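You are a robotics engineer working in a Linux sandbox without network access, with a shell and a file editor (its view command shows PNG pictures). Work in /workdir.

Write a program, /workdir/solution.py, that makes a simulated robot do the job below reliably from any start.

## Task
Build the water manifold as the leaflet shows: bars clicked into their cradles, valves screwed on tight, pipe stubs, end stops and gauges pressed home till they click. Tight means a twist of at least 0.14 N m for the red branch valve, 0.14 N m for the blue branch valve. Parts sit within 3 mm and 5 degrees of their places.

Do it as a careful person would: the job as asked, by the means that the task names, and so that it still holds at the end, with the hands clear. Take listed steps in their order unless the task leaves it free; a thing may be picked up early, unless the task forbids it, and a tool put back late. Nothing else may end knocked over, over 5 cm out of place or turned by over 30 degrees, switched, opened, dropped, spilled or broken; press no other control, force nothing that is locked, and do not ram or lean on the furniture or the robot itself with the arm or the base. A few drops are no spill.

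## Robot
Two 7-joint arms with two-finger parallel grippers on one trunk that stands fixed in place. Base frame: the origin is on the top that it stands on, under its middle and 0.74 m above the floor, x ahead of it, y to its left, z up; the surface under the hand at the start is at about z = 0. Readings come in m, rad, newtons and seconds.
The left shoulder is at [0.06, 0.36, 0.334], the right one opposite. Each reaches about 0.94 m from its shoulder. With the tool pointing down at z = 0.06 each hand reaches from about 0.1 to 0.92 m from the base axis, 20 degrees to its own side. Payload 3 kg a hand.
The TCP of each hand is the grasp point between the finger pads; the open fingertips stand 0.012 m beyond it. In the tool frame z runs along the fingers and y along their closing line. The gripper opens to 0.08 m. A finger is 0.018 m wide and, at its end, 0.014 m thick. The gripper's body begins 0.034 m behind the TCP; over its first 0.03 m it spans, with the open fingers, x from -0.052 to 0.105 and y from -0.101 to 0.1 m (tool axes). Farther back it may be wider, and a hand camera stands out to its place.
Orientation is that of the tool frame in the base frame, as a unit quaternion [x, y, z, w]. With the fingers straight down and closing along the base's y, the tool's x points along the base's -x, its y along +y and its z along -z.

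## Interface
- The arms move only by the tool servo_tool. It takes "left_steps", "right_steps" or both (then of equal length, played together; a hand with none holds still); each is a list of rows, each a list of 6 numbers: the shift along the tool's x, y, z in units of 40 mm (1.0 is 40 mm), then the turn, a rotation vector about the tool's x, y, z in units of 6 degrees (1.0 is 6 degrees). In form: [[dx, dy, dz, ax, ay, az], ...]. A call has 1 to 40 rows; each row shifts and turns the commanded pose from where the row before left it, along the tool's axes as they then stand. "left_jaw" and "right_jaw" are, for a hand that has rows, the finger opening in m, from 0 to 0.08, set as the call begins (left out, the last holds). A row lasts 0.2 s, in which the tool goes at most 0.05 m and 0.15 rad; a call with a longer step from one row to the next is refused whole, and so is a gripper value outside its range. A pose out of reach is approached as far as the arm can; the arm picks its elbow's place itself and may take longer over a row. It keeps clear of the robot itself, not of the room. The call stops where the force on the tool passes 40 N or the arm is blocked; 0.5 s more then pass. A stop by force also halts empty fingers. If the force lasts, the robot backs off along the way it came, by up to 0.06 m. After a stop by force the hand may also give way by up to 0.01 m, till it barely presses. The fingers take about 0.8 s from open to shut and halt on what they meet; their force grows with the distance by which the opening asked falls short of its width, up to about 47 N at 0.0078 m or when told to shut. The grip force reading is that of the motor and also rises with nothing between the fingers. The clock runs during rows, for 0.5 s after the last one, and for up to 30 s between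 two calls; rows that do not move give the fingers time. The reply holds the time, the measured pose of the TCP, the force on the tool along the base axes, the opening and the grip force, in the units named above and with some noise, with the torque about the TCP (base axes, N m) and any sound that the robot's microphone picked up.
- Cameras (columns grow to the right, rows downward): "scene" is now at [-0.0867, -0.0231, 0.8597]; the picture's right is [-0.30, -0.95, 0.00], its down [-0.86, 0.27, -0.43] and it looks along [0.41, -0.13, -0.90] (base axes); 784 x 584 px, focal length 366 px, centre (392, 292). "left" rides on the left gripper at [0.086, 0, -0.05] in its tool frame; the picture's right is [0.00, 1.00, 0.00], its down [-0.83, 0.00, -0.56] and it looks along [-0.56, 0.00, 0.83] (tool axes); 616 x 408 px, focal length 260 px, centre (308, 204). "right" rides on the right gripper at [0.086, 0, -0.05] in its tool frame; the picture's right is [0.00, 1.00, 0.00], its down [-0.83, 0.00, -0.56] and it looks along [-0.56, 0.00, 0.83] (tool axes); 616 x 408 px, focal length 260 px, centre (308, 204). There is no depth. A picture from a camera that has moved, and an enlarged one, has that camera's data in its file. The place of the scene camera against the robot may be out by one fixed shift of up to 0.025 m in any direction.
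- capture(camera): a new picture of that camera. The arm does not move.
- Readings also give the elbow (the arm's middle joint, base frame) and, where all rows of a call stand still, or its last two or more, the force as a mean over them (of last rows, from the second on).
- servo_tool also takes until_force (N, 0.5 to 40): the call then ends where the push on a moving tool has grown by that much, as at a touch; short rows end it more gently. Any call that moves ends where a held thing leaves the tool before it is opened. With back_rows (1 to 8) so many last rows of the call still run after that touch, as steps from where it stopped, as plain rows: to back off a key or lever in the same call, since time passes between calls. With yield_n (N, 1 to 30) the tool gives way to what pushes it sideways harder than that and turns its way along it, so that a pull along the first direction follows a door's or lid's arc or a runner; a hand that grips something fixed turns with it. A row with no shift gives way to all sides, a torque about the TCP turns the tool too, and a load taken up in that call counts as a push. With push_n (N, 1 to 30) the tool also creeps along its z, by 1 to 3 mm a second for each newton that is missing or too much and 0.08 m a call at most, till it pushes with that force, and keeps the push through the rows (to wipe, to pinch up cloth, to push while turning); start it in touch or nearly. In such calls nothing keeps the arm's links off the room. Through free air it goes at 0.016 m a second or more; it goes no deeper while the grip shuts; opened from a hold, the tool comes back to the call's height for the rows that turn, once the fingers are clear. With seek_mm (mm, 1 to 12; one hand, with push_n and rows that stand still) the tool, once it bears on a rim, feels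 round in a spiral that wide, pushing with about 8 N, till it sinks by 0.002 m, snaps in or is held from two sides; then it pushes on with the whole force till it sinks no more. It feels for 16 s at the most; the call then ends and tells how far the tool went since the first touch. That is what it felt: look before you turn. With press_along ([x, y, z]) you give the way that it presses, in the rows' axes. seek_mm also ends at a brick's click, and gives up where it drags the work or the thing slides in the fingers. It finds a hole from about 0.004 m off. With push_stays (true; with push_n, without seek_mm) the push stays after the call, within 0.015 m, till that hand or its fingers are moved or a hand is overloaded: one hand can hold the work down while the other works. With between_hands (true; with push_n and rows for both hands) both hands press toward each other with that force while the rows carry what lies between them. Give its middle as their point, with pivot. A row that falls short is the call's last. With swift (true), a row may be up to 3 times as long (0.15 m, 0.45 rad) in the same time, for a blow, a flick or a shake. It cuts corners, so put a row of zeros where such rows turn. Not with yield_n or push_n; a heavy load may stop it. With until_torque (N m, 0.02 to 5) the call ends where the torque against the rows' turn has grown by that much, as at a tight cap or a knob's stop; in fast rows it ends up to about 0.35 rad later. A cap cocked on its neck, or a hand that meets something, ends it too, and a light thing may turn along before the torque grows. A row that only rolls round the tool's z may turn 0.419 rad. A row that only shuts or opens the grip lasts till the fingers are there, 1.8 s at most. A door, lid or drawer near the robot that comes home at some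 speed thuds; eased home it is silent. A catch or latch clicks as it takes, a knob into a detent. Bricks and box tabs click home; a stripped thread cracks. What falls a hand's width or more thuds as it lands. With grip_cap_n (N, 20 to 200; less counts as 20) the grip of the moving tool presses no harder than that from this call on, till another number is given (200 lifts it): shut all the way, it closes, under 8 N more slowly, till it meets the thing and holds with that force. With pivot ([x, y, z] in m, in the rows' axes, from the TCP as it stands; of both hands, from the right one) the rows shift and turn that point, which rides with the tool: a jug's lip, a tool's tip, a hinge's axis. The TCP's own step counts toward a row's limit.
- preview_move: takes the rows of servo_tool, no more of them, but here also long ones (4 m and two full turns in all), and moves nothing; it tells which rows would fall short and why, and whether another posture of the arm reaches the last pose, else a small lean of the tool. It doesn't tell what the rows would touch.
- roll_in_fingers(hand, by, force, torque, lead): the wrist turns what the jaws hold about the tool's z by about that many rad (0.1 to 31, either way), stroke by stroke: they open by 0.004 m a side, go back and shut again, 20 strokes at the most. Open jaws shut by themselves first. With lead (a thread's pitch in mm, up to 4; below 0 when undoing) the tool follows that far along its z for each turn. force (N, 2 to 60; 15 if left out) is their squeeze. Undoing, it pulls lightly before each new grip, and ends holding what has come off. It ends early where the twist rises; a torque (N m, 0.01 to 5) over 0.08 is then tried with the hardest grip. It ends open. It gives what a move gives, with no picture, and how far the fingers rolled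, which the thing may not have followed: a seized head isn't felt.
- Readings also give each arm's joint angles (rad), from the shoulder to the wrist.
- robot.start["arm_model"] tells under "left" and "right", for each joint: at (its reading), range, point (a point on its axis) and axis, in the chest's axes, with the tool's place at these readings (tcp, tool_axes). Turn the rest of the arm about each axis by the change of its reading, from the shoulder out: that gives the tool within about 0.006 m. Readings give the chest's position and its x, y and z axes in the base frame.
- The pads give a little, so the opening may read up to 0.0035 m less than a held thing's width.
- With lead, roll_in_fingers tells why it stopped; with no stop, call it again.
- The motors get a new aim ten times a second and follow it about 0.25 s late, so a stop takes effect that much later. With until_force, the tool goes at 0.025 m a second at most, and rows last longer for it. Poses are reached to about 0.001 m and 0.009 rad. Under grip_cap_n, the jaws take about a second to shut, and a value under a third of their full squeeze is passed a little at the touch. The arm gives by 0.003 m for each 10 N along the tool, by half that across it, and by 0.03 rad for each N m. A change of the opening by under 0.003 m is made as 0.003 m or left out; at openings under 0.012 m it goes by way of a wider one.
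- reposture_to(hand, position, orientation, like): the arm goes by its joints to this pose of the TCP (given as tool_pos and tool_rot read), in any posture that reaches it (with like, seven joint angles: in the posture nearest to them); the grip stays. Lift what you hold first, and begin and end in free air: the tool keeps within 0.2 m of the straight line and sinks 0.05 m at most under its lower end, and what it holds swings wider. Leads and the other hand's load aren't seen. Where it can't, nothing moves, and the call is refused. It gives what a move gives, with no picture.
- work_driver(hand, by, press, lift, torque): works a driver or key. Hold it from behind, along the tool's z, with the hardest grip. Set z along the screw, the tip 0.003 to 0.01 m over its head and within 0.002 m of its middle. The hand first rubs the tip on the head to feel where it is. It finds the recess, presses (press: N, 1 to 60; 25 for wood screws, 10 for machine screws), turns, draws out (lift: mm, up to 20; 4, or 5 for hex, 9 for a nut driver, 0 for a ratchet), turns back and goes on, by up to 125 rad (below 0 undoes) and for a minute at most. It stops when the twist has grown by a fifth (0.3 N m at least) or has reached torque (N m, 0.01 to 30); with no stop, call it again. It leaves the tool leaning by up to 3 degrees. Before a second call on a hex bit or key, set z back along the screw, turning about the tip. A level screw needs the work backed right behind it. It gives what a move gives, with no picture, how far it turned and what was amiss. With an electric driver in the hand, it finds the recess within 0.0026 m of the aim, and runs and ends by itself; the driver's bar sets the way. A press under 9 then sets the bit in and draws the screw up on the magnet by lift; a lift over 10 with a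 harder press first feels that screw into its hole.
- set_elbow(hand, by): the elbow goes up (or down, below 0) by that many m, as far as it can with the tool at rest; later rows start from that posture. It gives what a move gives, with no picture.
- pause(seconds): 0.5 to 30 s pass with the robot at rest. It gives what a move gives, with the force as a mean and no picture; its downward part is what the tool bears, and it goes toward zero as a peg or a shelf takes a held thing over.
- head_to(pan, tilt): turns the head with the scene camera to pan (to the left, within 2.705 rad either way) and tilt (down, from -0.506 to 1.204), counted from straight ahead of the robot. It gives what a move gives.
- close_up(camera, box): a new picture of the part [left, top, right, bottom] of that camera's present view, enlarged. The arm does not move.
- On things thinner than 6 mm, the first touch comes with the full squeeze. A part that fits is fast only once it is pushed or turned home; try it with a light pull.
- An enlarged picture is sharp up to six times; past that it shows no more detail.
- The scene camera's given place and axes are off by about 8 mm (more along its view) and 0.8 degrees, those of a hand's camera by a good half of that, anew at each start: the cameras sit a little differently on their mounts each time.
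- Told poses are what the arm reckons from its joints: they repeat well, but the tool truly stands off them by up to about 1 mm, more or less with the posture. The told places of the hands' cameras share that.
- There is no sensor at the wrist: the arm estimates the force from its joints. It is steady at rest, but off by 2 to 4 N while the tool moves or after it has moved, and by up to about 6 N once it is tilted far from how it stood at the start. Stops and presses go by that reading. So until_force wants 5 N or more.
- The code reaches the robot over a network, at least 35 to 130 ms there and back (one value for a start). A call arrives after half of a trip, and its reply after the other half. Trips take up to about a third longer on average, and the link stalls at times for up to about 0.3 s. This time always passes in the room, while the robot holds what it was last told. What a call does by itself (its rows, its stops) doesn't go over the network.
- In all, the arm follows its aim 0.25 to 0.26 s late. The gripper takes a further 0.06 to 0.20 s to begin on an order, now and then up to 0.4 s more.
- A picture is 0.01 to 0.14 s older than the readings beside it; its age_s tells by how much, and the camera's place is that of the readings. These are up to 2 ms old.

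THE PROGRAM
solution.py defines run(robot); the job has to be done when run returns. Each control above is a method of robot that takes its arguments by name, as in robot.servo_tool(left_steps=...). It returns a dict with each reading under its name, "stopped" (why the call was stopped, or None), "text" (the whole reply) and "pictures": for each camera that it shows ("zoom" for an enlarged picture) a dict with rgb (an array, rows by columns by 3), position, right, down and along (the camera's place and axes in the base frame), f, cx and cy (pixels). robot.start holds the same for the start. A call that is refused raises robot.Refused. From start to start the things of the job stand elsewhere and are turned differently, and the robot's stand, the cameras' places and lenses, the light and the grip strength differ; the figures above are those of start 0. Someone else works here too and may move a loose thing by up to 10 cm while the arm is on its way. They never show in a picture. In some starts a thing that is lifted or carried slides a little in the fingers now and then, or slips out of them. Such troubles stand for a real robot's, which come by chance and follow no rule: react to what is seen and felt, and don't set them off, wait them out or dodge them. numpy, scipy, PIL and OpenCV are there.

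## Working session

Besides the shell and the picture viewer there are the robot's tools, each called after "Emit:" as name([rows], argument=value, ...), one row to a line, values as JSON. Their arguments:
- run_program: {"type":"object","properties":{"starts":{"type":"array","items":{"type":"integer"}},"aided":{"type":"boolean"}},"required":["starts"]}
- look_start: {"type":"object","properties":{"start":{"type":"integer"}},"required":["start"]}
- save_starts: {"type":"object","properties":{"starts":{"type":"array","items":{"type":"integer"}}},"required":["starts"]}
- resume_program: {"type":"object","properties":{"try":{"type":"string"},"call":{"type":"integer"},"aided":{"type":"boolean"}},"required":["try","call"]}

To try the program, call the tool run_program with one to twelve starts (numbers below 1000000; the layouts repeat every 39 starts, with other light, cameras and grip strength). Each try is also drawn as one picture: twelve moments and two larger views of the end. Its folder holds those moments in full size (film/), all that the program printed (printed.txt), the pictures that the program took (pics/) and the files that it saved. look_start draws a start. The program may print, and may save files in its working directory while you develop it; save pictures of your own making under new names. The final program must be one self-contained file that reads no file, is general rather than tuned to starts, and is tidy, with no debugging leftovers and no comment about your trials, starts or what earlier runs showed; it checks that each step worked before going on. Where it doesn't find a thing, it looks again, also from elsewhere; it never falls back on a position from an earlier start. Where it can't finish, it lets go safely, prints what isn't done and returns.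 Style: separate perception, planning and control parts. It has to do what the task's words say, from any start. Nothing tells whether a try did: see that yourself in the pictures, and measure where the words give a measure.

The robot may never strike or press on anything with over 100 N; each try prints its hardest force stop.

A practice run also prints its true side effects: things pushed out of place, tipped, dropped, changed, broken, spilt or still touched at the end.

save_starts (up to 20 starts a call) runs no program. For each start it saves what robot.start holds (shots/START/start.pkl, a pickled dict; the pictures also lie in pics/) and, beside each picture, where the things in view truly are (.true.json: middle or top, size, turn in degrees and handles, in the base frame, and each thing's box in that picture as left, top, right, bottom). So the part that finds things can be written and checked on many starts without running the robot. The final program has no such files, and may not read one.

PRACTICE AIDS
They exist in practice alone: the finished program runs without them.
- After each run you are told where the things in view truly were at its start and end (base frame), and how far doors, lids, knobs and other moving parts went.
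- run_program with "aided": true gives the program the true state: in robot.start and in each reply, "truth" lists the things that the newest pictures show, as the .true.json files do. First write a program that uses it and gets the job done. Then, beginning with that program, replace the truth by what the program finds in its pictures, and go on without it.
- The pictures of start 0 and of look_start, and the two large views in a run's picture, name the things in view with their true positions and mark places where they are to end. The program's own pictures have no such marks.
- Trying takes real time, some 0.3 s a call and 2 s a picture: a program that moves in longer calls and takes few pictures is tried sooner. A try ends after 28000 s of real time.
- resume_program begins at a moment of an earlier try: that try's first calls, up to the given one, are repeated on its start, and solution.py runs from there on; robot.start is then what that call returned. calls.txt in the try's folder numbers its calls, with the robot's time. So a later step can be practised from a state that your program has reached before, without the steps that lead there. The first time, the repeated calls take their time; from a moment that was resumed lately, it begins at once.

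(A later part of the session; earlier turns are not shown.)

```bash
cd /workdir && cat src/48_plan.py src/44_station.py
```

```text
# ======================================================================================
# Planning: the leaflet's steps, and the moves that take a part to its place
# ======================================================================================

# How far each part's lower end lies under the rim of what it goes on, when it is home.
DEPTHS = {"bar": 15.5 * MM, "valve": STUD_TOP - BAR_TOP, "short stub": 20 * MM, "long stub": 20 * MM,
          "end stop": 19.5 * MM, "gauge": 19.5 * MM}
PICK_LIFT = 0.07
# Where a bar may be pressed, the best first: on a stud or between two.
BAR_SPOTS = [(x * MM, y * MM, BAR_TOP if x % 80 else STUD_TOP) for x, y in
             ((0, 0), (40, 8), (40, -8), (-40, 8), (-40, -8), (80, 0), (-80, 0))]


@dataclass(eq=False)
class Place:
    """Where a part belongs, on which other place, and how far that step has got."""
    part: Thing
    base: "Place" = None
    clicks: int = 0  # the count of clicks at which the part is home
    turns: float = 0.0  # how far it has been screwed
    tight: bool = False
    done: bool = False

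    @property
    def bar(self):
        return self.base.bar if self.base else self.part

    @property
    def goals(self):
        """The poses that are as good as the part's own."""
        turns = {"bar": (0, np.pi), "valve": (0,)}.get(self.part.kind, ALL_ROUND)
        return self.part.pose @ spin(EZ, np.array(turns))


def leaflet_steps(board):
    """The places in the leaflet's order; the long stubs go at opposite ends of the two rows."""
    places = []

    def add(kind, colour, pose, base):
        places.append(Place(Thing(kind, colour, pose), base))
        return places[-1]
    for colour, x in reversed(ROWS.items()):
        bar = add("bar", colour, board.pose @ shift(x, 0, CRADLE_FLOOR) @ spin(EZ, np.pi / 2), None)
        for k in (-1, 0, 1):
            valve = add("valve", colour, bar.part.pose @ shift(k * STUD_PITCH, 0, BAR_TOP) @ spin(EZ, np.pi / 2), bar)
            kind = "long stub" if k == (1 if colour == RED else -1) else "short stub"
            stub = add(kind, colour, valve.part.pose @ shift(z=VALVE_TOP - DEPTHS[kind]), valve)
            cap = ("gauge", WHITE) if kind == "long stub" else ("end stop", BRASS)
            add(*cap, stub.part.pose @ shift(z=LENGTHS[kind] - DEPTHS[cap[0]]), stub)
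    return sorted(places, key=lambda p: list(DEPTHS).index(p.part.kind))


@dataclass
class Move:
    """One hand takes a thing and leaves it in a new pose; `way` is "mount", "carry" or "slide"."""
    thing: Thing
    grasp: Grasp
    pick: Station
    drop: Station
    way: str

    def __post_init__(self):
        self.hand = self.pick.hand
        self.target = self.drop.tool @ self.grasp.hold
        self.cost = self.grasp.cost + self.pick.cost + self.drop.cost


def unreadiness(pose):
    """How many quarter turns it takes to stand a thing up."""
    return int(pose[2, 2] < 0.8) + int(pose[2, 2] < -0.8)


def difference(thing, a, b):
    """How unlike two poses of a thing are; 1 stands for about 8 cm or 80 degrees."""
    angle = np.arccos(np.clip(a[:3, 2] @ b[:3, 2], -1, 1)) if thing.kind in ROUND else gap(a, b)[1]
    return 12 * np.linalg.norm(carry(a, thing.shape.middle) - carry(b, thing.shape.middle)) + 0.7 * angle


def varied(moves, count=3):
    """The best few of some moves that differ in where or how they leave a thing, and don't leave it as it is."""
    found = []
    for move in sorted(moves, key=lambda m: m.cost):
        if len(found) < count and difference(move.thing, move.target, move.thing.pose) > 0.5 and all(
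                difference(move.thing, move.target, m.target) > 1 for m in found):
            found.append(move)
    return found


def rested(thing, grasp, righted):
    """The tool pose that sets a thing down on the origin, turned toward upright or as it was; None if none does."""
    thing = Thing(thing.kind, thing.colour, grasp.tool @ grasp.hold)
    if not righted:
        turn = turn_onto(thing.pose[:3, :3] @ at_rest(thing.kind, thing.pose, 0)[2, :3], EZ)
    elif thing.axis[2] < -0.8:
        turn = spin(grasp.tool[:3, 1], -80 * DEG * np.sign(grasp.tool[2, 0]))
    else:
        turn = turn_onto(thing.axis, EZ)
    closing = (turn @ grasp.tool)[:3, 1]
    if abs(closing[2]) > 0.1:
        if righted:
            return None
        turn = turn_onto(closing, closing * (1 - EZ)) @ turn  # the thing rolls into its rest by itself
    turn = spin(EZ, -heading((turn @ grasp.tool)[:3, 1])) @ turn
    tool, bottom = turn @ grasp.tool, carry(turn, thing.points)[:, 2].min()
    fall = max(bottom + TIP_GAP - carry(tool, Load(grasp.opening).shape.corners)[:, 2].min(), 0)
    stands = thing.kind != "end stop" and not unreadiness(turn @ thing.pose)
    if fall > (1 if stands else 6) * MM or lean_of(tool) > 70 * DEG:
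        return None
    return shift(*-carry(turn, thing.middle)[:2], fall - bottom) @ tool


class Workspace:
    """What one hand can do with one thing among the others."""

    def __init__(self, planner, hand, thing, others, cramped=False):
        self.planner, self.hand, self.thing, self.others, self.cramped = planner, hand, thing, others, cramped
        self.room = planner.room(hand, others)

    def picks(self):
        """The grasps that the hand can get to, with their stations, the best first."""
        room, found = self.planner.room(self.hand, self.others + [self.thing]), []
        ways = sorted(grasps(self.thing, self.cramped), key=lambda g: g.width)
        for opening, group in itertools.groupby(ways, lambda g: g.opening):
            group = list(group)
            found += zip(group, self.planner.stations(room, [g.tool for g in group], opening, PICK_LIFT))
        return sorted((p for p in found if p[1]), key=lambda p: p[0].cost + p[1].cost)

    def moves(self, options, lift, way):
        """Moves for a list of options, each a grasp, its station, the tool pose to end in, and a cost."""
        found = []
        for opening in {option[0].opening for option in options}:
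            group = [option for option in options if option[0].opening == opening]
            drops = self.planner.stations(self.room, [option[2] for option in group], opening, lift)
            for (grasp, pick, _, cost), drop in zip(group, drops):
                if drop:
                    drop.cost += cost
                    found.append(Move(self.thing, grasp, pick, drop, way))
        return found

    def mountings(self, place, most_lean):
        picks = [(grasp, pick) for grasp, pick in self.picks if grasp.lifts]
        if self.thing.kind in ROUND:  # of the grasps that hold it alike, the best will do
            holds = [tuple(grasp.hold[:3, 2:].round(3).ravel()) for grasp, _ in picks]
            picks = [picks[k] for k, hold in enumerate(holds) if holds.index(hold) == k]
        options = [(grasp, pick, tool, 5 * lean_of(tool)) for grasp, pick in picks for tool in place.goals @ inverse(grasp.hold)
                   if lean_of(tool) < most_lean and abs(tool[2, 1]) < 0.1]
        batches = (self.moves(options[k:k + 72], DEPTHS[self.thing.kind] + 0.03, "mount") for k in range(0, 288, 72))
        return sorted(next(filter(None, batches), []), key=lambda m: m.cost)[:2]

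    def spots(self, fitters, count=8):
        """Open places in easy reach of this arm and of one that goes on from there, with their costs."""
        def stretch(arm):
            return ((np.linalg.norm(grid - arm.foot[:2], axis=1) - 0.45) / 0.2) ** 2
        scene = self.planner.scene
        grid = np.stack(np.meshgrid(*(np.arange(a, b, 0.02) for a, b in zip(*scene.bench))), -1).reshape(-1, 2)
        grid = grid[within(grid, scene.bench, 0.09) & (grid[:, 0] > 0.17)]
        free = KDTree(self.room.points[:, :2]).query(grid)[0]
        cost = 4 * np.exp(-(free - 0.04) / 0.04) + np.linalg.norm(grid - self.thing.middle[:2], axis=1)
        cost += stretch(self.room.arm) + np.min([stretch(arm) for arm in fitters or [self.room.arm]], axis=0)
        cost[free < 0.04] = np.inf
        found = []
        while len(found) < count and np.isfinite(cost.min()):
            found.append((np.r_[grid[cost.argmin()], 0], cost.min()))
            cost[np.linalg.norm(grid - found[-1][0][:2], axis=1) < 0.09] = np.inf
        if self.thing.kind == "bar" and fitters:
            found += [(carry(scene.board.pose, (0, y, BOARD_TOP)), 2.0) for y in (0, 0.04, -0.04)]
        return found

    def set_downs(self, righted, fitters):
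        rests = [(grasp, pick, rested(self.thing, grasp, righted)) for grasp, pick in self.picks if grasp.lifts]
        rests = [(*r, 15 * max(lean_of(r[2]) - 56 * DEG, 0)) for r in rests if r[2] is not None]
        options, spots = [], self.spots(fitters) if rests else []
        for grasp, pick, rest, steep in sorted(rests, key=lambda r: r[0].cost + r[1].cost + r[3])[:4]:
            points = Load(grasp.opening, self.thing, grasp.hold).points
            for (spot, cost), yaw in itertools.product(spots, ALL_ROUND[::2]):
                tool = shift(*spot) @ spin(EZ, yaw) @ rest
                placed = carry(tool, points)
                free = self.room.nearest(placed[placed[:, 2] > spot[2] * 2.2], 0.06).min()
                if free > 0.012 and within(placed, self.room.bench, 0.04).all():
                    options.append((grasp, pick, tool, steep + cost + 2 * np.exp(-(free - 0.012) / 0.015)))
        return varied(self.moves(options, 0.05, "carry"))

    def slides(self):
        """Moves that pull the thing along the bench into the open."""
        options, arm = [], self.room.arm
        for grasp, pick in self.picks[:2]:
            load = Load(grasp.width, self.thing, grasp.hold)
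            steps = np.array([(d * flat(a), turn) for d in (0.05, 0.1, 0.16) for a in ALL_ROUND[::2]
                              for turn in (0, 0.5, -0.5)], dtype=object)
            offsets, turns = np.stack(steps[:, 0]), steps[:, 1].astype(float)
            q, ok = np.tile(pick.low, (len(steps), 1)), np.ones(len(steps), bool)
            least = min(self.room.nearest(self.thing.points).min() - 1 * MM, 6 * MM)
            for share in np.linspace(0, 1, 13)[1:]:
                tools = frame(p=share * offsets) @ spin(EZ, share * turns, grasp.tool[:3, 3]) @ grasp.tool
                q, reached = arm.follow(q, tools)
                points = carry(tools, load.points)
                free = self.room.nearest(points).min(1)
                ok &= reached & (arm.margin(q) > 0.02) & (self.room.link_clearance(q, load) > 0) & (free > least)
                ok &= (self.room.hand_clearance(tools, load)[0] > 2 * MM) & within(points, self.room.bench, 0.02).all(1)
            options += [(grasp, pick, tool, 4 * np.exp(-room / 0.015)) for tool, room in zip(tools[ok], free[ok])]
        return varied(self.moves(options, 0.05, "slide"), 4)

    def passable(self, move):
        """Whether the thing can be taken from the one station to the other."""
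        load = Load(move.grasp.width, move.thing, move.grasp.hold)
        return move.way == "slide" or Router(self.room, load, move.pick.posture, move.drop.posture).route() is not None


class Planner:
    """Chooses the next move from what is known of the room."""

    def __init__(self, arms, scene, posture_of):
        self.arms, self.scene, self.posture_of = arms, scene, posture_of
        self.shunned = []  # stations that did not work out

    def room(self, hand, things):
        return Room(self.arms[hand], things, self.arms[other(hand)].balls(PARKS), self.scene.bench)

    def stations(self, room, tools, opening, lift):
        """Stations for some tool poses; those near ones that did not work out cost more, and in the end drop out."""
        def marked(station):
            gaps = [gap(station.tool, bad.tool) for bad in self.shunned if bad.hand == station.hand]
            failures = sum(distance < 0.03 and angle < 0.5 for distance, angle in gaps)
            return replace(station, cost=station.cost + 3 * failures) if failures < 4 else None
        found = stations(room, np.array(tools).reshape(-1, 4, 4), Load(opening), lift, self.posture_of(room.arm.hand))
        return [station and marked(station) for station in found]

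    def over(self, point, others, opening, tilt=np.eye(4), lift=0.05):
        """For each hand, its stations all round a point: straight down at it, or tilted from there."""
        tools = frame(pointing_down(ALL_ROUND), point) @ tilt
        return {hand: list(filter(None, self.stations(self.room(hand, others), tools, opening, lift))) for hand in HANDS}

    def pressing_station(self, part):
        """A station where the tips of the shut fingers bear on a mounted part; None if there is none."""
        spots, best = BAR_SPOTS if part.kind == "bar" else [part.shape.corners[:, 2].max() * EZ], None
        for spot, lean in itertools.product(spots, np.array([0, 20, 40, 50]) * DEG):
            extra = 50 * abs(spot[0]) + 3 * lean
            if best is None or extra < best.cost:
                on_tips = spin(EY, lean) @ shift(9 * MM * (lean > 0), 0, -12 * MM)
                found = self.over(carry(part.pose, spot), without(self.scene.things, part), 0.0, on_tips)
                best = cheapest([best] + [replace(s, cost=s.cost + extra) for s in itertools.chain(*found.values())])
        return best

    def free_roll(self, station, opening):
        """How far a hand can roll back and on at a station, by its last joint alone."""
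        room, load = self.room(station.hand, self.scene.things), Load(opening)
        arm, rolls = room.arm, np.arange(-60, 61) * 5 * DEG
        q = station.low + np.outer(rolls, np.eye(7)[6] * (arm.axes[6] @ arm.tool[:3, 2]))
        clear = (q[:, 6] > arm.low[6] + 0.15) & (q[:, 6] < arm.high[6] - 0.15)
        clear[clear] = room.link_clearance(q[clear], load) > 0
        clear[clear] = np.isfinite(crowding(room, station.tool @ spin(EZ, rolls[clear]), load, station.lift))
        back, on = (np.argmin(np.r_[side, False]) for side in (clear[59::-1], clear[61:]))
        return rolls[60 - back], rolls[60 + on]

    def turning_station(self, point, opening):
        """A station over a point where a hand has room to roll, with that room; None if there is none."""
        for lift in (0.05, 0.025):
            found = self.over(point, self.scene.things, opening, lift=lift).values()
            options = [(s, *self.free_roll(s, opening)) for own in found for s in sorted(own, key=lambda s: s.cost)[:9:2]]
            options = [(station, back, on) for station, back, on in options if on - back > 79 * DEG]
            if options:
                return min(options, key=lambda o: o[0].cost + 10 / (o[2] - o[1]))
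        return None

    def fitters(self, place, others):
        """The arms that can work at a place."""
        point = carry(place.part.pose, TOP_GRIPS[place.part.kind][0] * EZ)
        found = [self.over(point, others, 0.04, spin(EY, lean * DEG)) for lean in (0, 30)]
        return [self.arms[hand] for hand in HANDS if max(len(f[hand]) for f in found) > 3]

    def plan(self, thing, place, others, spare, patience=None, cramped=False):
        """The first move of a thing's way to its place, with up to `spare` moves that only shift it.

        Without a place, the thing is just put out of the way.
        """
        spaces = {hand: Workspace(self, hand, thing, others, cramped) for hand in HANDS}
        patience = patience or itertools.repeat(True, 24)

        def leads_on(move, left):
            rest = at_rest(thing.kind, move.target, max(carry(move.target, thing.shape.corners)[:, 2].min(), 0))
            return next(patience, False) and self.plan(Thing(thing.kind, thing.colour, rest), place, others, left, patience)

        def first(moves_of, left=None):
            for move in sorted((m for space in spaces.values() for m in moves_of(space)), key=lambda m: m.cost):
                if spaces[move.hand].passable(move) and (left is None or not place or leads_on(move, left)):
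                    return move
            return None
        heavy = thing.kind in ("bar", "valve")
        move = place and first(lambda space: space.mountings(place, (31 if heavy else 63) * DEG))
        if move or (standing(thing) and not spare):
            return move
        fitters = self.fitters(place, others) if place else []
        if not standing(thing) and thing.kind not in LENGTHS:
            move = first(lambda space: space.set_downs(True, fitters), spare)
        if not move and place and thing.kind == "bar":
            move = first(lambda space: space.mountings(place, 63 * DEG))
        if not move and spare:
            move = first(lambda space: space.set_downs(False, fitters), spare - 1) or first(Workspace.slides, spare - 1)
        return move

    def next_move(self, place):
        """A move for the handiest part of the right kind, else one that clears a neighbour away."""
        parts = [t for t in self.scene.loose if (t.kind, t.colour) == (place.part.kind, place.part.colour)]
        parts.sort(key=lambda t: (not self.scene.on_board(t), unreadiness(t.pose), np.linalg.norm(t.middle - place.part.middle)))
        neighbours = [t for t in self.scene.loose if t.kind != "rack" and not t.racked and t not in parts and any(
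            np.linalg.norm(t.middle - part.middle) < 0.06 + part.shape.radius + t.shape.radius for part in parts)]
        strays = list(filter(self.scene.on_board, parts))
        tries = [(t, place, spare) for group in (strays, parts[len(strays):]) for spare in (0, 1, 2) for t in group]
        return self.first_of(tries + [(t, None, 1) for t in parts + neighbours])

    def first_of(self, tries):
        """The first move that any of some tries (thing, place, spare moves) leads to; cramped grasps come last."""
        moves = (self.plan(thing, place, without(self.scene.things, thing), spare, cramped=cramped)
                 for cramped in (False, True) for thing, place, spare in tries)
        return next(filter(None, moves), None)

    def hemmed_in(self, places):
        """The loose parts by the board that the manifold will keep the hands from, once it has grown."""
        board, order = self.scene.board, list(DEPTHS)
        for thing in [t for t in self.scene.loose if t.kind in ("valve", "end stop", "gauge")]:
            if board.shape.distance(carry(inverse(board.pose), thing.points)).min() < 0.09:
                built = self.scene.fixed + [p.part for p in places if order.index(p.part.kind) <= order.index(thing.kind)]
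                if not any(g.cost + s.cost < 8 for hand in HANDS for g, s in Workspace(self, hand, thing, built).picks):
                    yield thing


# ======================================================================================
# Planning: where a hand can work
# ======================================================================================

@dataclass
class Station:
    """A tool pose to work at, the posture there, and the one from which the hand comes straight down."""
    hand: str
    tool: np.ndarray
    lift: float
    low: np.ndarray
    posture: np.ndarray
    cost: float

    @property
    def hover(self):
        return raised(self.tool, self.lift)


def crowding(room, tools, load, lift, least=1.4 * MM):
    """What it costs to bring the hand down to these poses past the things; inf where it can't."""
    cost = np.zeros(len(tools))
    for height in np.r_[0, np.arange(0.02, lift + 0.019, 0.02)]:
        ok = np.flatnonzero(np.isfinite(cost))
        if len(ok):
            free, over_bench = room.hand_clearance(raised(tools[ok], height), load)
            tight = np.where((free > least) & (over_bench > 1.2 * MM), 5 * np.exp(-(free - 2 * MM) / (4 * MM)), np.inf)
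            cost[ok] = np.maximum(cost[ok], tight)
    return cost


def stations(room, tools, load, lift, now):
    """The best station for each tool pose, or None; `now` is the arm's present posture."""
    arm, best = room.arm, [None] * len(tools)
    costs = crowding(room, tools, load, lift)
    usable = np.flatnonzero(np.isfinite(costs))
    if not len(usable):
        return best
    index, q = arm.postures(tools[usable])
    keep = arm.margin(q) > 0.03
    index, q = usable[index[keep]], q[keep]
    travel = 0.03 * ((q - now) ** 2 @ (2, 2, 2, 1, 1, 1, 0.3))
    order = np.lexsort((arm.strain(q) + travel, index))
    index, q, travel = index[order], q[order], travel[order]
    rank = np.arange(len(index)) - np.searchsorted(index, index)
    for first, last in ((0, 2), (2, 8), (8, 32)):
        chosen = np.flatnonzero((rank >= first) & (rank < last) & np.array([b is None for b in best])[index])
        posture, worst = q[chosen], np.zeros(len(chosen))
        for height in np.linspace(0, lift, int(lift / 0.03) + 2):
            if not len(chosen):
                break
            posture, reached = arm.follow(posture, raised(tools[index[chosen]], height))
            free = room.link_clearance(posture, load)
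            worst = np.maximum(worst, arm.strain(posture) + 3 * np.exp(-np.maximum(free, 0) / (10 * MM)))
            ok = reached & (arm.margin(posture) > 0.02) & (free > 0)
            chosen, posture, worst = chosen[ok], posture[ok], worst[ok]
        for k, low, high, cost in zip(index[chosen], q[chosen], posture, worst + travel[chosen] + costs[index[chosen]]):
            if best[k] is None or cost < best[k].cost:
                best[k] = Station(arm.hand, tools[k], lift, low, high, cost)
    return best


def cheapest(options):
    return min((o for o in options if o is not None), key=lambda o: o.cost, default=None)
```

```bash
cd /workdir && cat src/24_fit.py src/42_room.py
```

```text
# ======================================================================================
# Perception: fitting shapes to the colour edges of pictures
# ======================================================================================

FROM_AFAR = np.array([12, 8, 5, 3, 1.5, 0.8]) * MM  # how far off borders are sought, round by round


def outline(view, thing, others, count=260):
    """Visible colour borders of a thing: points, their normals in the picture, inner colours."""
    starts, ends, solids = [], [], []
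    for k, solid in enumerate(thing.shape.solids):
        corners = carry(thing.pose, solid.corners)
        if solid.colour != ANY and view.local(corners)[:, 2].min() > 0.01:
            ring = corners[cv2.convexHull(view.project(corners).astype(np.float32), returnPoints=False)[:, 0]]
            starts.append(ring), ends.append(np.roll(ring, -1, 0)), solids.append(np.full(len(ring), k))
    if not starts:
        return np.zeros((0, 3)), np.zeros((0, 2)), np.zeros(0, int)
    starts, ends, solids = np.concatenate(starts), np.concatenate(ends), np.concatenate(solids)
    step = view.project(ends) - view.project(starts)
    length = np.linalg.norm(step, axis=1) + 1e-9
    total = np.cumsum(length)
    along = np.arange(1, total[-1], max(total[-1] / (2 * count), 2.0))
    edge = np.searchsorted(total, along)
    points = ends[edge] - (ends - starts)[edge] * ((total[edge] - along) / length[edge])[:, None]
    normals = unit(step[edge, ::-1] * [1, -1])
    pixels = view.project(points)
    keep = view.shows(points, 4)
    points, normals, pixels, solids = points[keep], normals[keep], pixels[keep], solids[edge][keep]
    things = [thing] + [o for o in others if o is not thing]
    n = len(points)
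    depth, owner, solid, colour = view.trace(
        np.concatenate([pixels - 0.7 * normals, pixels + 0.7 * normals, pixels + 3 * normals]), things)
    inner, outer, beyond = colour[:n], colour[n:2 * n], colour[2 * n:]
    covered = (owner[n:2 * n] > 0) & (depth[n:2 * n] < depth[:n] - 2 * MM)
    keep = (owner[:n] == 0) & (solid[:n] == solids) & (inner != outer) & (inner != beyond) & ~covered
    return points[keep], normals[keep], inner[keep]


def edge_offsets(view, points, normals, inner, reach):
    """How far along its normal each border really lies (pixels), and how clear it is (0..1)."""
    span = max(reach * view.f / np.median(view.local(points)[:, 2]), 3.0)
    steps = np.linspace(-1.25 * span, 1.25 * span, 2 * int(min(1.25 * span, 30) + 1) + 1)
    profile = view.sample(view.project(points)[:, None] + steps[:, None] * normals[:, None])
    profile = np.take_along_axis(profile, inner[:, None, None], 2)[..., 0]
    fall = profile[:, :-1] - profile[:, 1:]
    places = (steps[:-1] + steps[1:]) / 2
    wide = cv2.boxFilter(fall, -1, (5, 1), normalize=False, borderType=cv2.BORDER_CONSTANT)
    best = (wide * (1 - 0.5 * (places / span) ** 2)).argmax(1)
    window = np.maximum(fall, 0) * (np.abs(np.arange(len(places)) - best[:, None]) <= 3) + 1e-9
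    return (window * places).sum(1) / window.sum(1), wide[np.arange(len(best)), best].clip(0, 1)


def edge_terms(view, thing, others, reach):
    """Least-squares terms of a thing's borders: misfit (m), weight, and its slope in a base twist."""
    points, normals, inner = outline(view, thing, others)
    if len(points) < 6:
        return np.zeros(0), np.zeros(0), np.zeros((0, 6))
    offsets, clear = edge_offsets(view, points, normals, inner, reach)
    p = view.local(points)
    misfit = offsets * p[:, 2] / view.f
    across = np.c_[normals, -(normals * p[:, :2]).sum(1) / p[:, 2]] @ view.pose[:3, :3].T
    scale = max(0.35 * reach, 0.8 * np.median(p[:, 2]) / view.f)
    weight = soft((clear - 0.4) / 0.4) / (1 + (misfit / scale) ** 2) ** 2
    return misfit, weight, np.c_[across, np.cross(points, across)]


def twist_basis(anchor):
    """Matrix that turns a twist in the anchor's frame into a twist in the base frame."""
    R, p = anchor[:3, :3], anchor[:3, 3]
    return np.block([[R, np.cross(p, R.T).T], [np.zeros((3, 3)), R]])


def fit(thing, views, others, anchor, spread, reaches=(6 * MM, 3 * MM, 1.5 * MM, 0.8 * MM)):
    """Moves a thing till its borders lie on those of the pictures; gives the share that does.

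    `spread` tells how far it is expected to shift along and turn about the anchor's axes.
    """
    start, spread = thing.pose, np.r_[spread, 0.4 * MM]  # the last unknown lets all borders swell alike
    state, support = np.zeros(7), 0.0
    for reach in reaches:
        for _ in range(2):
            terms = [edge_terms(view, thing, others, reach) for view in views]
            misfit, weight, slope = (np.concatenate(t) for t in zip(*terms))
            if len(misfit) < 6:
                return 0.0
            basis = twist_basis(anchor @ frame(p=state[:3]))
            J = np.c_[slope @ basis, np.ones(len(misfit))] * spread
            w = weight / (0.25 * reach) ** 2 * min(1.0, 40 / len(misfit))
            scaled = np.divide(state, spread, out=np.zeros(7), where=spread > 0)
            state += spread * np.linalg.solve(J.T @ (J * w[:, None]) + np.eye(7), J.T @ (w * (misfit - state[6])) - scaled)
            thing.pose = anchor @ twist(state[:6]) @ inverse(anchor) @ start
            support = float((weight > 0.03).mean())
    return support


def fit_on_bench(thing, views, others, reaches=(6 * MM, 3 * MM, 1.5 * MM)):
    """Fits a thing that can only slide and turn on a level surface."""
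    round_ = thing.kind in ROUND and abs(thing.axis[2]) > 0.99
    spread = (0.01, 0.01, 0, 0, 0, 0 if round_ else 0.2)
    return fit(thing, views, others, frame(p=thing.middle), spread, reaches)


def fit_freely(thing, views, others):
    """Fits a thing that may lie anyhow to views from several sides."""
    return fit(thing, views, others, frame(p=thing.middle), (0.01, 0.01, 0.01, 0.3, 0.3, 0.3), FROM_AFAR)


def fit_in_hand(thing, tool, width, views, others):
    """Fits a held thing, which may have slid or turned between the pads; gives the share of borders found."""
    closing = tool[:3, 1]
    along = unit(np.cross(np.cross(closing, thing.axis if abs(thing.axis @ closing) < 0.7 else tool[:3, 2]), closing))
    anchor = frame(np.c_[np.cross(closing, along), closing, along], tool[:3, 3])
    by_stud = thing.kind == "bar" and width < BAR_TOP - 4 * MM
    swivels = np.array([0, 17, -17] if by_stud or thing.kind == "valve" else [0]) * DEG
    droops = np.array([0, 20, -20, 40, -40, 58, -58] if by_stud else [0]) * DEG
    roll, start = 0.15 if swivels.any() else 0.01 * (thing.kind == "bar"), thing.pose
    best = fit(thing, views, others, anchor, (1 * MM, 0.5 * MM, 0.7 * MM, 0.002, 0.004, roll))
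    for swivel, droop in itertools.product(swivels, droops):
        slipped = Thing(thing.kind, thing.colour, spin(closing, droop, tool[:3, 3]) @ spin(along, swivel, tool[:3, 3]) @ start)
        support = fit(slipped, views, others, anchor, (4 * MM, 1 * MM, 5 * MM, 0.01, 0.15, roll), FROM_AFAR)
        if support > best + 0.05:
            thing.pose, best = slipped.pose, support
    return best


# Borders of light and dark at a finger's pad (mm, y from its face): two ends, a count, and the way to the dark side.
PAD_BORDERS = [((8.75, 9.45, -4.5), (8.75, 9.35, 9), 16, -EY), ((8.75, 1.5, 10.55), (8.75, 8.5, 10.55), 6, -EZ),
               ((8.75, 10.5, 10.55), (8.75, 13, 10.55), 3, EZ), ((-8.75, 1.5, -5.95), (-8.75, 7.5, -5.95), 6, EZ)]


def fit_to_fingers(pictures, opening, on_tool):
    """Shifts a hand camera's pose on the tool till the fingers' pads lie where its pictures show them."""
    grey = np.mean([picture["rgb"].mean(-1) for picture in pictures], axis=0, dtype=np.float32)
    level, view = np.sqrt(cv2.GaussianBlur(grey, (0, 0), 0.8)), View(pictures[0], on_tool)
    borders = [(side * (point * MM + opening / 2 * EY), side * dark) for a, b, count, dark in PAD_BORDERS
               for point in np.linspace(a, b, count) for side in np.array([(1, 1, 1), (1, -1, 1)])]
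    points, darker = np.swapaxes(borders, 0, 1)
    best = np.zeros(3)
    for step, count in ((1 * MM, 15), (0.3 * MM, 5), (0.08 * MM, 5)):
        tries = best + step * np.array(list(itertools.product(range(-count, count + 1), repeat=3)))
        light, dark = (cv2.remap(level, view.project(points + side * max(step, 0.25 * MM) * darker - tries[:, None])
                                 .astype(np.float32), None, cv2.INTER_LINEAR) for side in (-1, 1))
        best = tries[(light - dark).sum(1).argmax()]
    return shift(*best) @ on_tool


def fit_to_board(views, board, on_tool):
    """Turns a hand camera's pose about the TCP till its views agree on the board, which is fitted too."""
    spread = np.array([0.01, 0.01, 0.01, 0.02, 0.02, 0.05, 0.4 * MM])  # the camera's turn, the board's move, a swell
    tools, start, state = [view.pose @ inverse(on_tool) for view in views], board.pose, np.zeros(7)
    for reach in np.repeat((12 * MM, 6 * MM, 3 * MM, 1.5 * MM), 3):
        H, g = np.eye(7), -state / spread
        for view, tool in zip(views, tools):
            view.pose = tool @ twist(np.r_[0, 0, 0, state[:3]]) @ on_tool
            misfit, weight, slope = edge_terms(view, board, [], reach)
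            J = np.c_[-slope @ twist_basis(tool)[:, 3:], slope @ twist_basis(board.pose)[:, [0, 1, 5]], np.ones(len(slope))]
            w = weight / (0.25 * reach) ** 2 * 40 / max(len(misfit), 40)
            H, g = H + (J * spread).T @ (J * spread * w[:, None]), g + (J * spread).T @ (w * (misfit - state[6]))
        state = state + spread * np.linalg.solve(H, g)
        board.pose = start @ twist(np.r_[state[3:5], 0, 0, 0, state[5]])
    return twist(np.r_[0, 0, 0, state[:3]]) @ on_tool


# How well a seen colour (column) bears out an expected one (row).
LIKENESS = np.array([[1, -1, -1, -1, -1, -1, 0],
                     [-1, 1, 0, 0, 0, 0, 0],
                     [-1, 0, 1, -0.7, -1, -0.3, -0.2],
                     [-1, 0, -0.7, 1, -1, -0.5, -0.3],
                     [-1, -1, -1, -1, 1, -0.5, -0.3],
                     [-1, -1, -1, -1, -1, 1, 0.2],
                     [0, 0, 0, 0, 0, 0, 0],
                     [0, 0, 0, 0, 0, 0, 0]], np.float32)
TELLING = np.array([0, 1, 1, 2.5, 2.5, 1, 0, 0], np.float32)  # the weight of each colour


def agreement(thing, views, others):
    """How well the pictures bear a thing out (-1..1), and how much of it they show (m2, share).

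    Where another thing of the same colour stands behind it, a picture tells nothing.
    """
    others, points = without(others, thing), thing.points[::5]
    score = area = shown = 0.0
    for view in views:
        pixels = view.project(np.r_[points, carry(thing.pose, thing.shape.corners)])
        in_frame = (view.contains(pixels[:len(points)]) & (view.local(points)[:, 2] > 0.01)).mean()
        if in_frame < 0.05:
            continue
        low, high = np.maximum(pixels.min(0), 0), np.minimum(pixels.max(0), view.size - 1)
        step = np.sqrt(np.prod(high - low) / 900)
        grid = np.stack(np.meshgrid(*(np.arange(a, b, step) for a, b in zip(low, high))), -1).reshape(-1, 2)
        depth, _, _, colour = view.trace(grid, [thing])
        on = TELLING[colour] > 0
        grid, depth, colour = grid[on], depth[on], colour[on]
        other_depth, _, _, other_colour = view.trace(grid, others)
        seen = view.shows(view.eye + view.rays(grid) * depth[:, None]) & (depth < other_depth)
        telling = seen & (colour != other_colour)
        if telling.any():
            weight = (TELLING[colour] * (step * depth / view.f) ** 2)[telling]
            likeness = (view.sample(grid[None, telling])[0] * LIKENESS[colour[telling]]).sum(1).clip(-1, 1)
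            score, area, shown = score + weight @ likeness, area + weight.sum(), max(shown, in_frame * seen.mean())
    return score / max(area, 1e-9), area, shown


# ======================================================================================
# Planning: free ways for an arm
# ======================================================================================

AMPLE = 30 * MM  # more clearance than this is not worked out
LINK_MARGIN = 12 * MM  # the links keep this much farther off than the hand
SELF_MARGIN = 22 * MM  # the robot keeps this far from itself
ROUND_FOOT = Shape([rod(ANY, 99, 0, 250)], 8 * MM)  # and lets no hand this near to an arm's foot


@dataclass
class Load:
    """What a hand is like on a way: its opening, and the thing in it with its pose in the tool's frame."""
    opening: float
    thing: Thing = None
    hold: np.ndarray = None

    def shape(self):
        return hand_shape(round(self.opening / MM))

    def points(self):
        points = self.thing.shape.points
        return carry(self.hold, points[::1 + len(points) // 300])


def apart(links, tools, load, theirs):
    """Room that an arm's links, hand and load have from other balls of the robot, less the margins."""
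    spans = np.linalg.norm(links[:, :, None, :3] - theirs[:, None, :, :3], axis=-1)
    free = (spans - links[:, :, None, 3] - theirs[:, None, :, 3]).min((1, 2)) - SELF_MARGIN
    middles = ((theirs[..., :3] - tools[:, None, :3, 3]) @ tools[:, :3, :3]).reshape(-1, 3)
    distance = load.shape.distance(middles) - SELF_MARGIN
    if load.thing:
        distance = np.minimum(distance, load.thing.shape.distance(carry(inverse(load.hold), middles)) - LINK_MARGIN)
    return np.minimum(free, (distance.reshape(len(tools), -1) - theirs[..., 3]).min(1))


class Room:
    """What one arm has to keep clear of; the other arm may stand in any of several postures."""

    def __init__(self, arm, things, other_balls, bench):
        self.arm, self.other_balls, self.bench = arm, other_balls, bench
        self.points = np.concatenate([t.points for t in things])
        self.tree = KDTree(self.points)
        self.hand_points = np.concatenate([self.points] + [ROUND_FOOT.points + arm.foot * (1, side, 1) for side in (1, -1)])

    def hand_clearance(self, tools, load):
        """Room between the hand and the things, and between the hand and the bench, for each pose."""
        corners = carry(tools, load.shape.corners)
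        low, high = corners.min(1) - AMPLE, corners.max(1) + AMPLE
        points = self.hand_points[((self.hand_points > low.min(0)) & (self.hand_points < high.max(0))).all(1)]
        free = np.full(len(tools), AMPLE)
        for k, T in enumerate(tools):
            near = points[((points > low[k]) & (points < high[k])).all(1)]
            near = (near - T[:3, 3]) @ T[:3, :3]
            near = near[(np.abs(near - load.shape.middle) < np.ptp(load.shape.corners, axis=0) / 2 + AMPLE).all(1)]
            if len(near):
                free[k] = min(AMPLE, load.shape.distance(near).min())
        return free, corners[..., 2].min(1)

    def nearest(self, points, limit=AMPLE):
        return np.minimum(self.tree.query(points, distance_upper_bound=limit)[0], limit)

    def link_clearance(self, q, load):
        """Room round the links, and between the hand and the robot, less the margins."""
        balls, tools = self.arm.balls(q), self.arm.tool_pose(q)
        links = balls[:, :-len(HAND_BALLS)]
        far = links[:, self.arm.ball_links[:links.shape[1]] >= 2]
        free = (self.nearest(far[..., :3], 0.11) - far[..., 3]).min(1)
        (_, y0), (x1, y1) = self.bench
        outer = balls[:, self.arm.ball_links >= 2]
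        x, y, z, r = np.moveaxis(outer, -1, 0)
        beside = np.maximum(np.minimum(y1 + 0.1 - y, y - y0 + 0.1), np.minimum(z - 0.35, y - y0 + 0.33))
        free = np.minimum.reduce([free, (np.minimum(x1 + 0.02 - x, beside) - r).min(1), (far[..., 2] - far[..., 3]).min(1)])
        from_other = np.full(len(q), -np.inf)
        for theirs in self.other_balls:
            near = from_other < AMPLE
            if near.any():
                from_other[near] = np.maximum(from_other[near], apart(links[near], tools[near], load, theirs[None]))
        from_trunk = apart(links[:, len(ARM_BALLS) - 6:], tools, load, balls[:, self.arm.ball_links <= 1])
        return np.minimum.reduce([free - LINK_MARGIN, from_other, from_trunk])

    def clearance(self, q, load):
        tools = self.arm.tool_pose(q)
        free = [*self.hand_clearance(tools, load), self.link_clearance(q, load)]
        if load.thing:
            points = carry(tools, load.points)
            free += [self.nearest(points).min(1) - 2 * MM, points[..., 2].min(1)]
        return np.minimum.reduce(free)


class Router:
    """Finds a way in joint space that keeps well clear, save near its two ends."""
    WANTED = 24 * MM

    def __init__(self, room, load, start, goal):
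        self.room, self.arm, self.load, self.start, self.goal = room, room.arm, load, start, goal
        ends = np.array([start, goal])
        self.end_tools = self.arm.tool_pose(ends)
        self.end_free = room.clearance(ends, load) - 2 * MM
        self.most_tilt = max(np.arccos(-self.end_tools[:, 2, 2].clip(-1, 1)).max() + 0.3, 1.2)
        self.known = {}

    def steps(self, a, b):
        n = int(np.abs(b - a) @ (0.7, 0.7, 0.5, 0.5, 0.25, 0.25, 0.13) / 0.016) + 2
        return a + np.linspace(0, 1, n)[:, None] * (b - a)

    def free(self, a, b):
        key = a.tobytes() + b.tobytes()
            q = self.steps(a, b)
            self.known[key] = self.all_free(q[len(q) // 2 % 5::5]) and self.all_free(q)

    def all_free(self, q):
        tools = self.arm.tool_pose(q)
        from_ends = np.linalg.norm(tools[:, None, :3, 3] - self.end_tools[:, :3, 3], axis=-1)
        wanted = np.minimum((self.end_free + 0.15 * np.maximum(from_ends - 0.05, 0)).min(1), self.WANTED)
        if self.load.thing:
            over_bench = within(tools[:, :3, 3], self.room.bench)
            if not over_bench.all() or np.arccos(-tools[:, 2, 2].clip(-1, 1)).max() > self.most_tilt:
                return False
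        return bool((self.room.clearance(q, self.load) >= wanted).all())

    def ladder(self, q):
        """A posture, and the same with the tool raised ever higher."""
        rungs, tool = [q], self.arm.tool_pose(q)
        for height in (0.04, 0.08, 0.13, 0.19, 0.26):
            rungs.append(self.arm.follow(rungs[-1][None], raised(tool, height)[None])[0][0])
            if not self.free(rungs[-2], rungs[-1]):
                return rungs[:-1]
        return rungs

    def route(self):
        """Postures from the start to the goal, or None."""
        if self.free(self.start, self.goal):
            return [self.start, self.goal]
        up, down = self.ladder(self.start), self.ladder(self.goal)
        pairs = sorted(itertools.product(range(len(up)), range(len(down))), key=lambda p: sum(p) + max(p))
        for i, j in pairs:
            if self.free(up[i], down[j]):
                return self.shorten(up[:i + 1] + down[j::-1])
        for i, j in pairs[::3]:
            middle = (up[i] + down[j]) / 2
            for q2, q4 in ((0.0, 2.3), (-0.4, 2.3), (-0.6, 2.0)):
                via = np.array([middle[0], q2, 0, q4, 0, np.pi - q4 - q2, middle[6]])
                if self.free(up[i], via) and self.free(via, down[j]):
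                    return self.shorten(up[:i + 1] + [via] + down[j::-1])
        return self.grow(up, down)

    def grow(self, up, down):
        """Grows a random tree from each end till the two meet."""
        random = np.random.default_rng(0)
        trees = [[ladder[:k + 1] for k in range(len(ladder))] for ladder in (up, down)]
        for k in range(500):
            ours, theirs = trees[k % 2], trees[1 - k % 2]
            share = random.random(7)
            aim = share * self.start + (1 - share) * self.goal + random.normal(0, 0.6, 7)
            aim = aim.clip(self.arm.low + 0.05, self.arm.high - 0.05)
            path = min(ours, key=lambda p: np.linalg.norm(p[-1] - aim))
            q = path[-1] + (aim - path[-1]) * min(1, random.uniform(0.2, 1) / np.linalg.norm(aim - path[-1]))
            if self.free(path[-1], q):
                ours.append(path + [q])
                other = min(theirs, key=lambda p: np.linalg.norm(p[-1] - q))
                if self.free(q, other[-1]):
                    whole = ours[-1] + other[::-1]
                    return self.shorten(whole[::-1] if k % 2 else whole)
        return None

    def shorten(self, path):
        short, k = [path[0]], 0
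        while k < len(path) - 1:
            k = next(j for j in range(len(path) - 1, k, -1) if j == k + 1 or self.free(path[k], path[j]))
            short.append(path[k])
        return short
```

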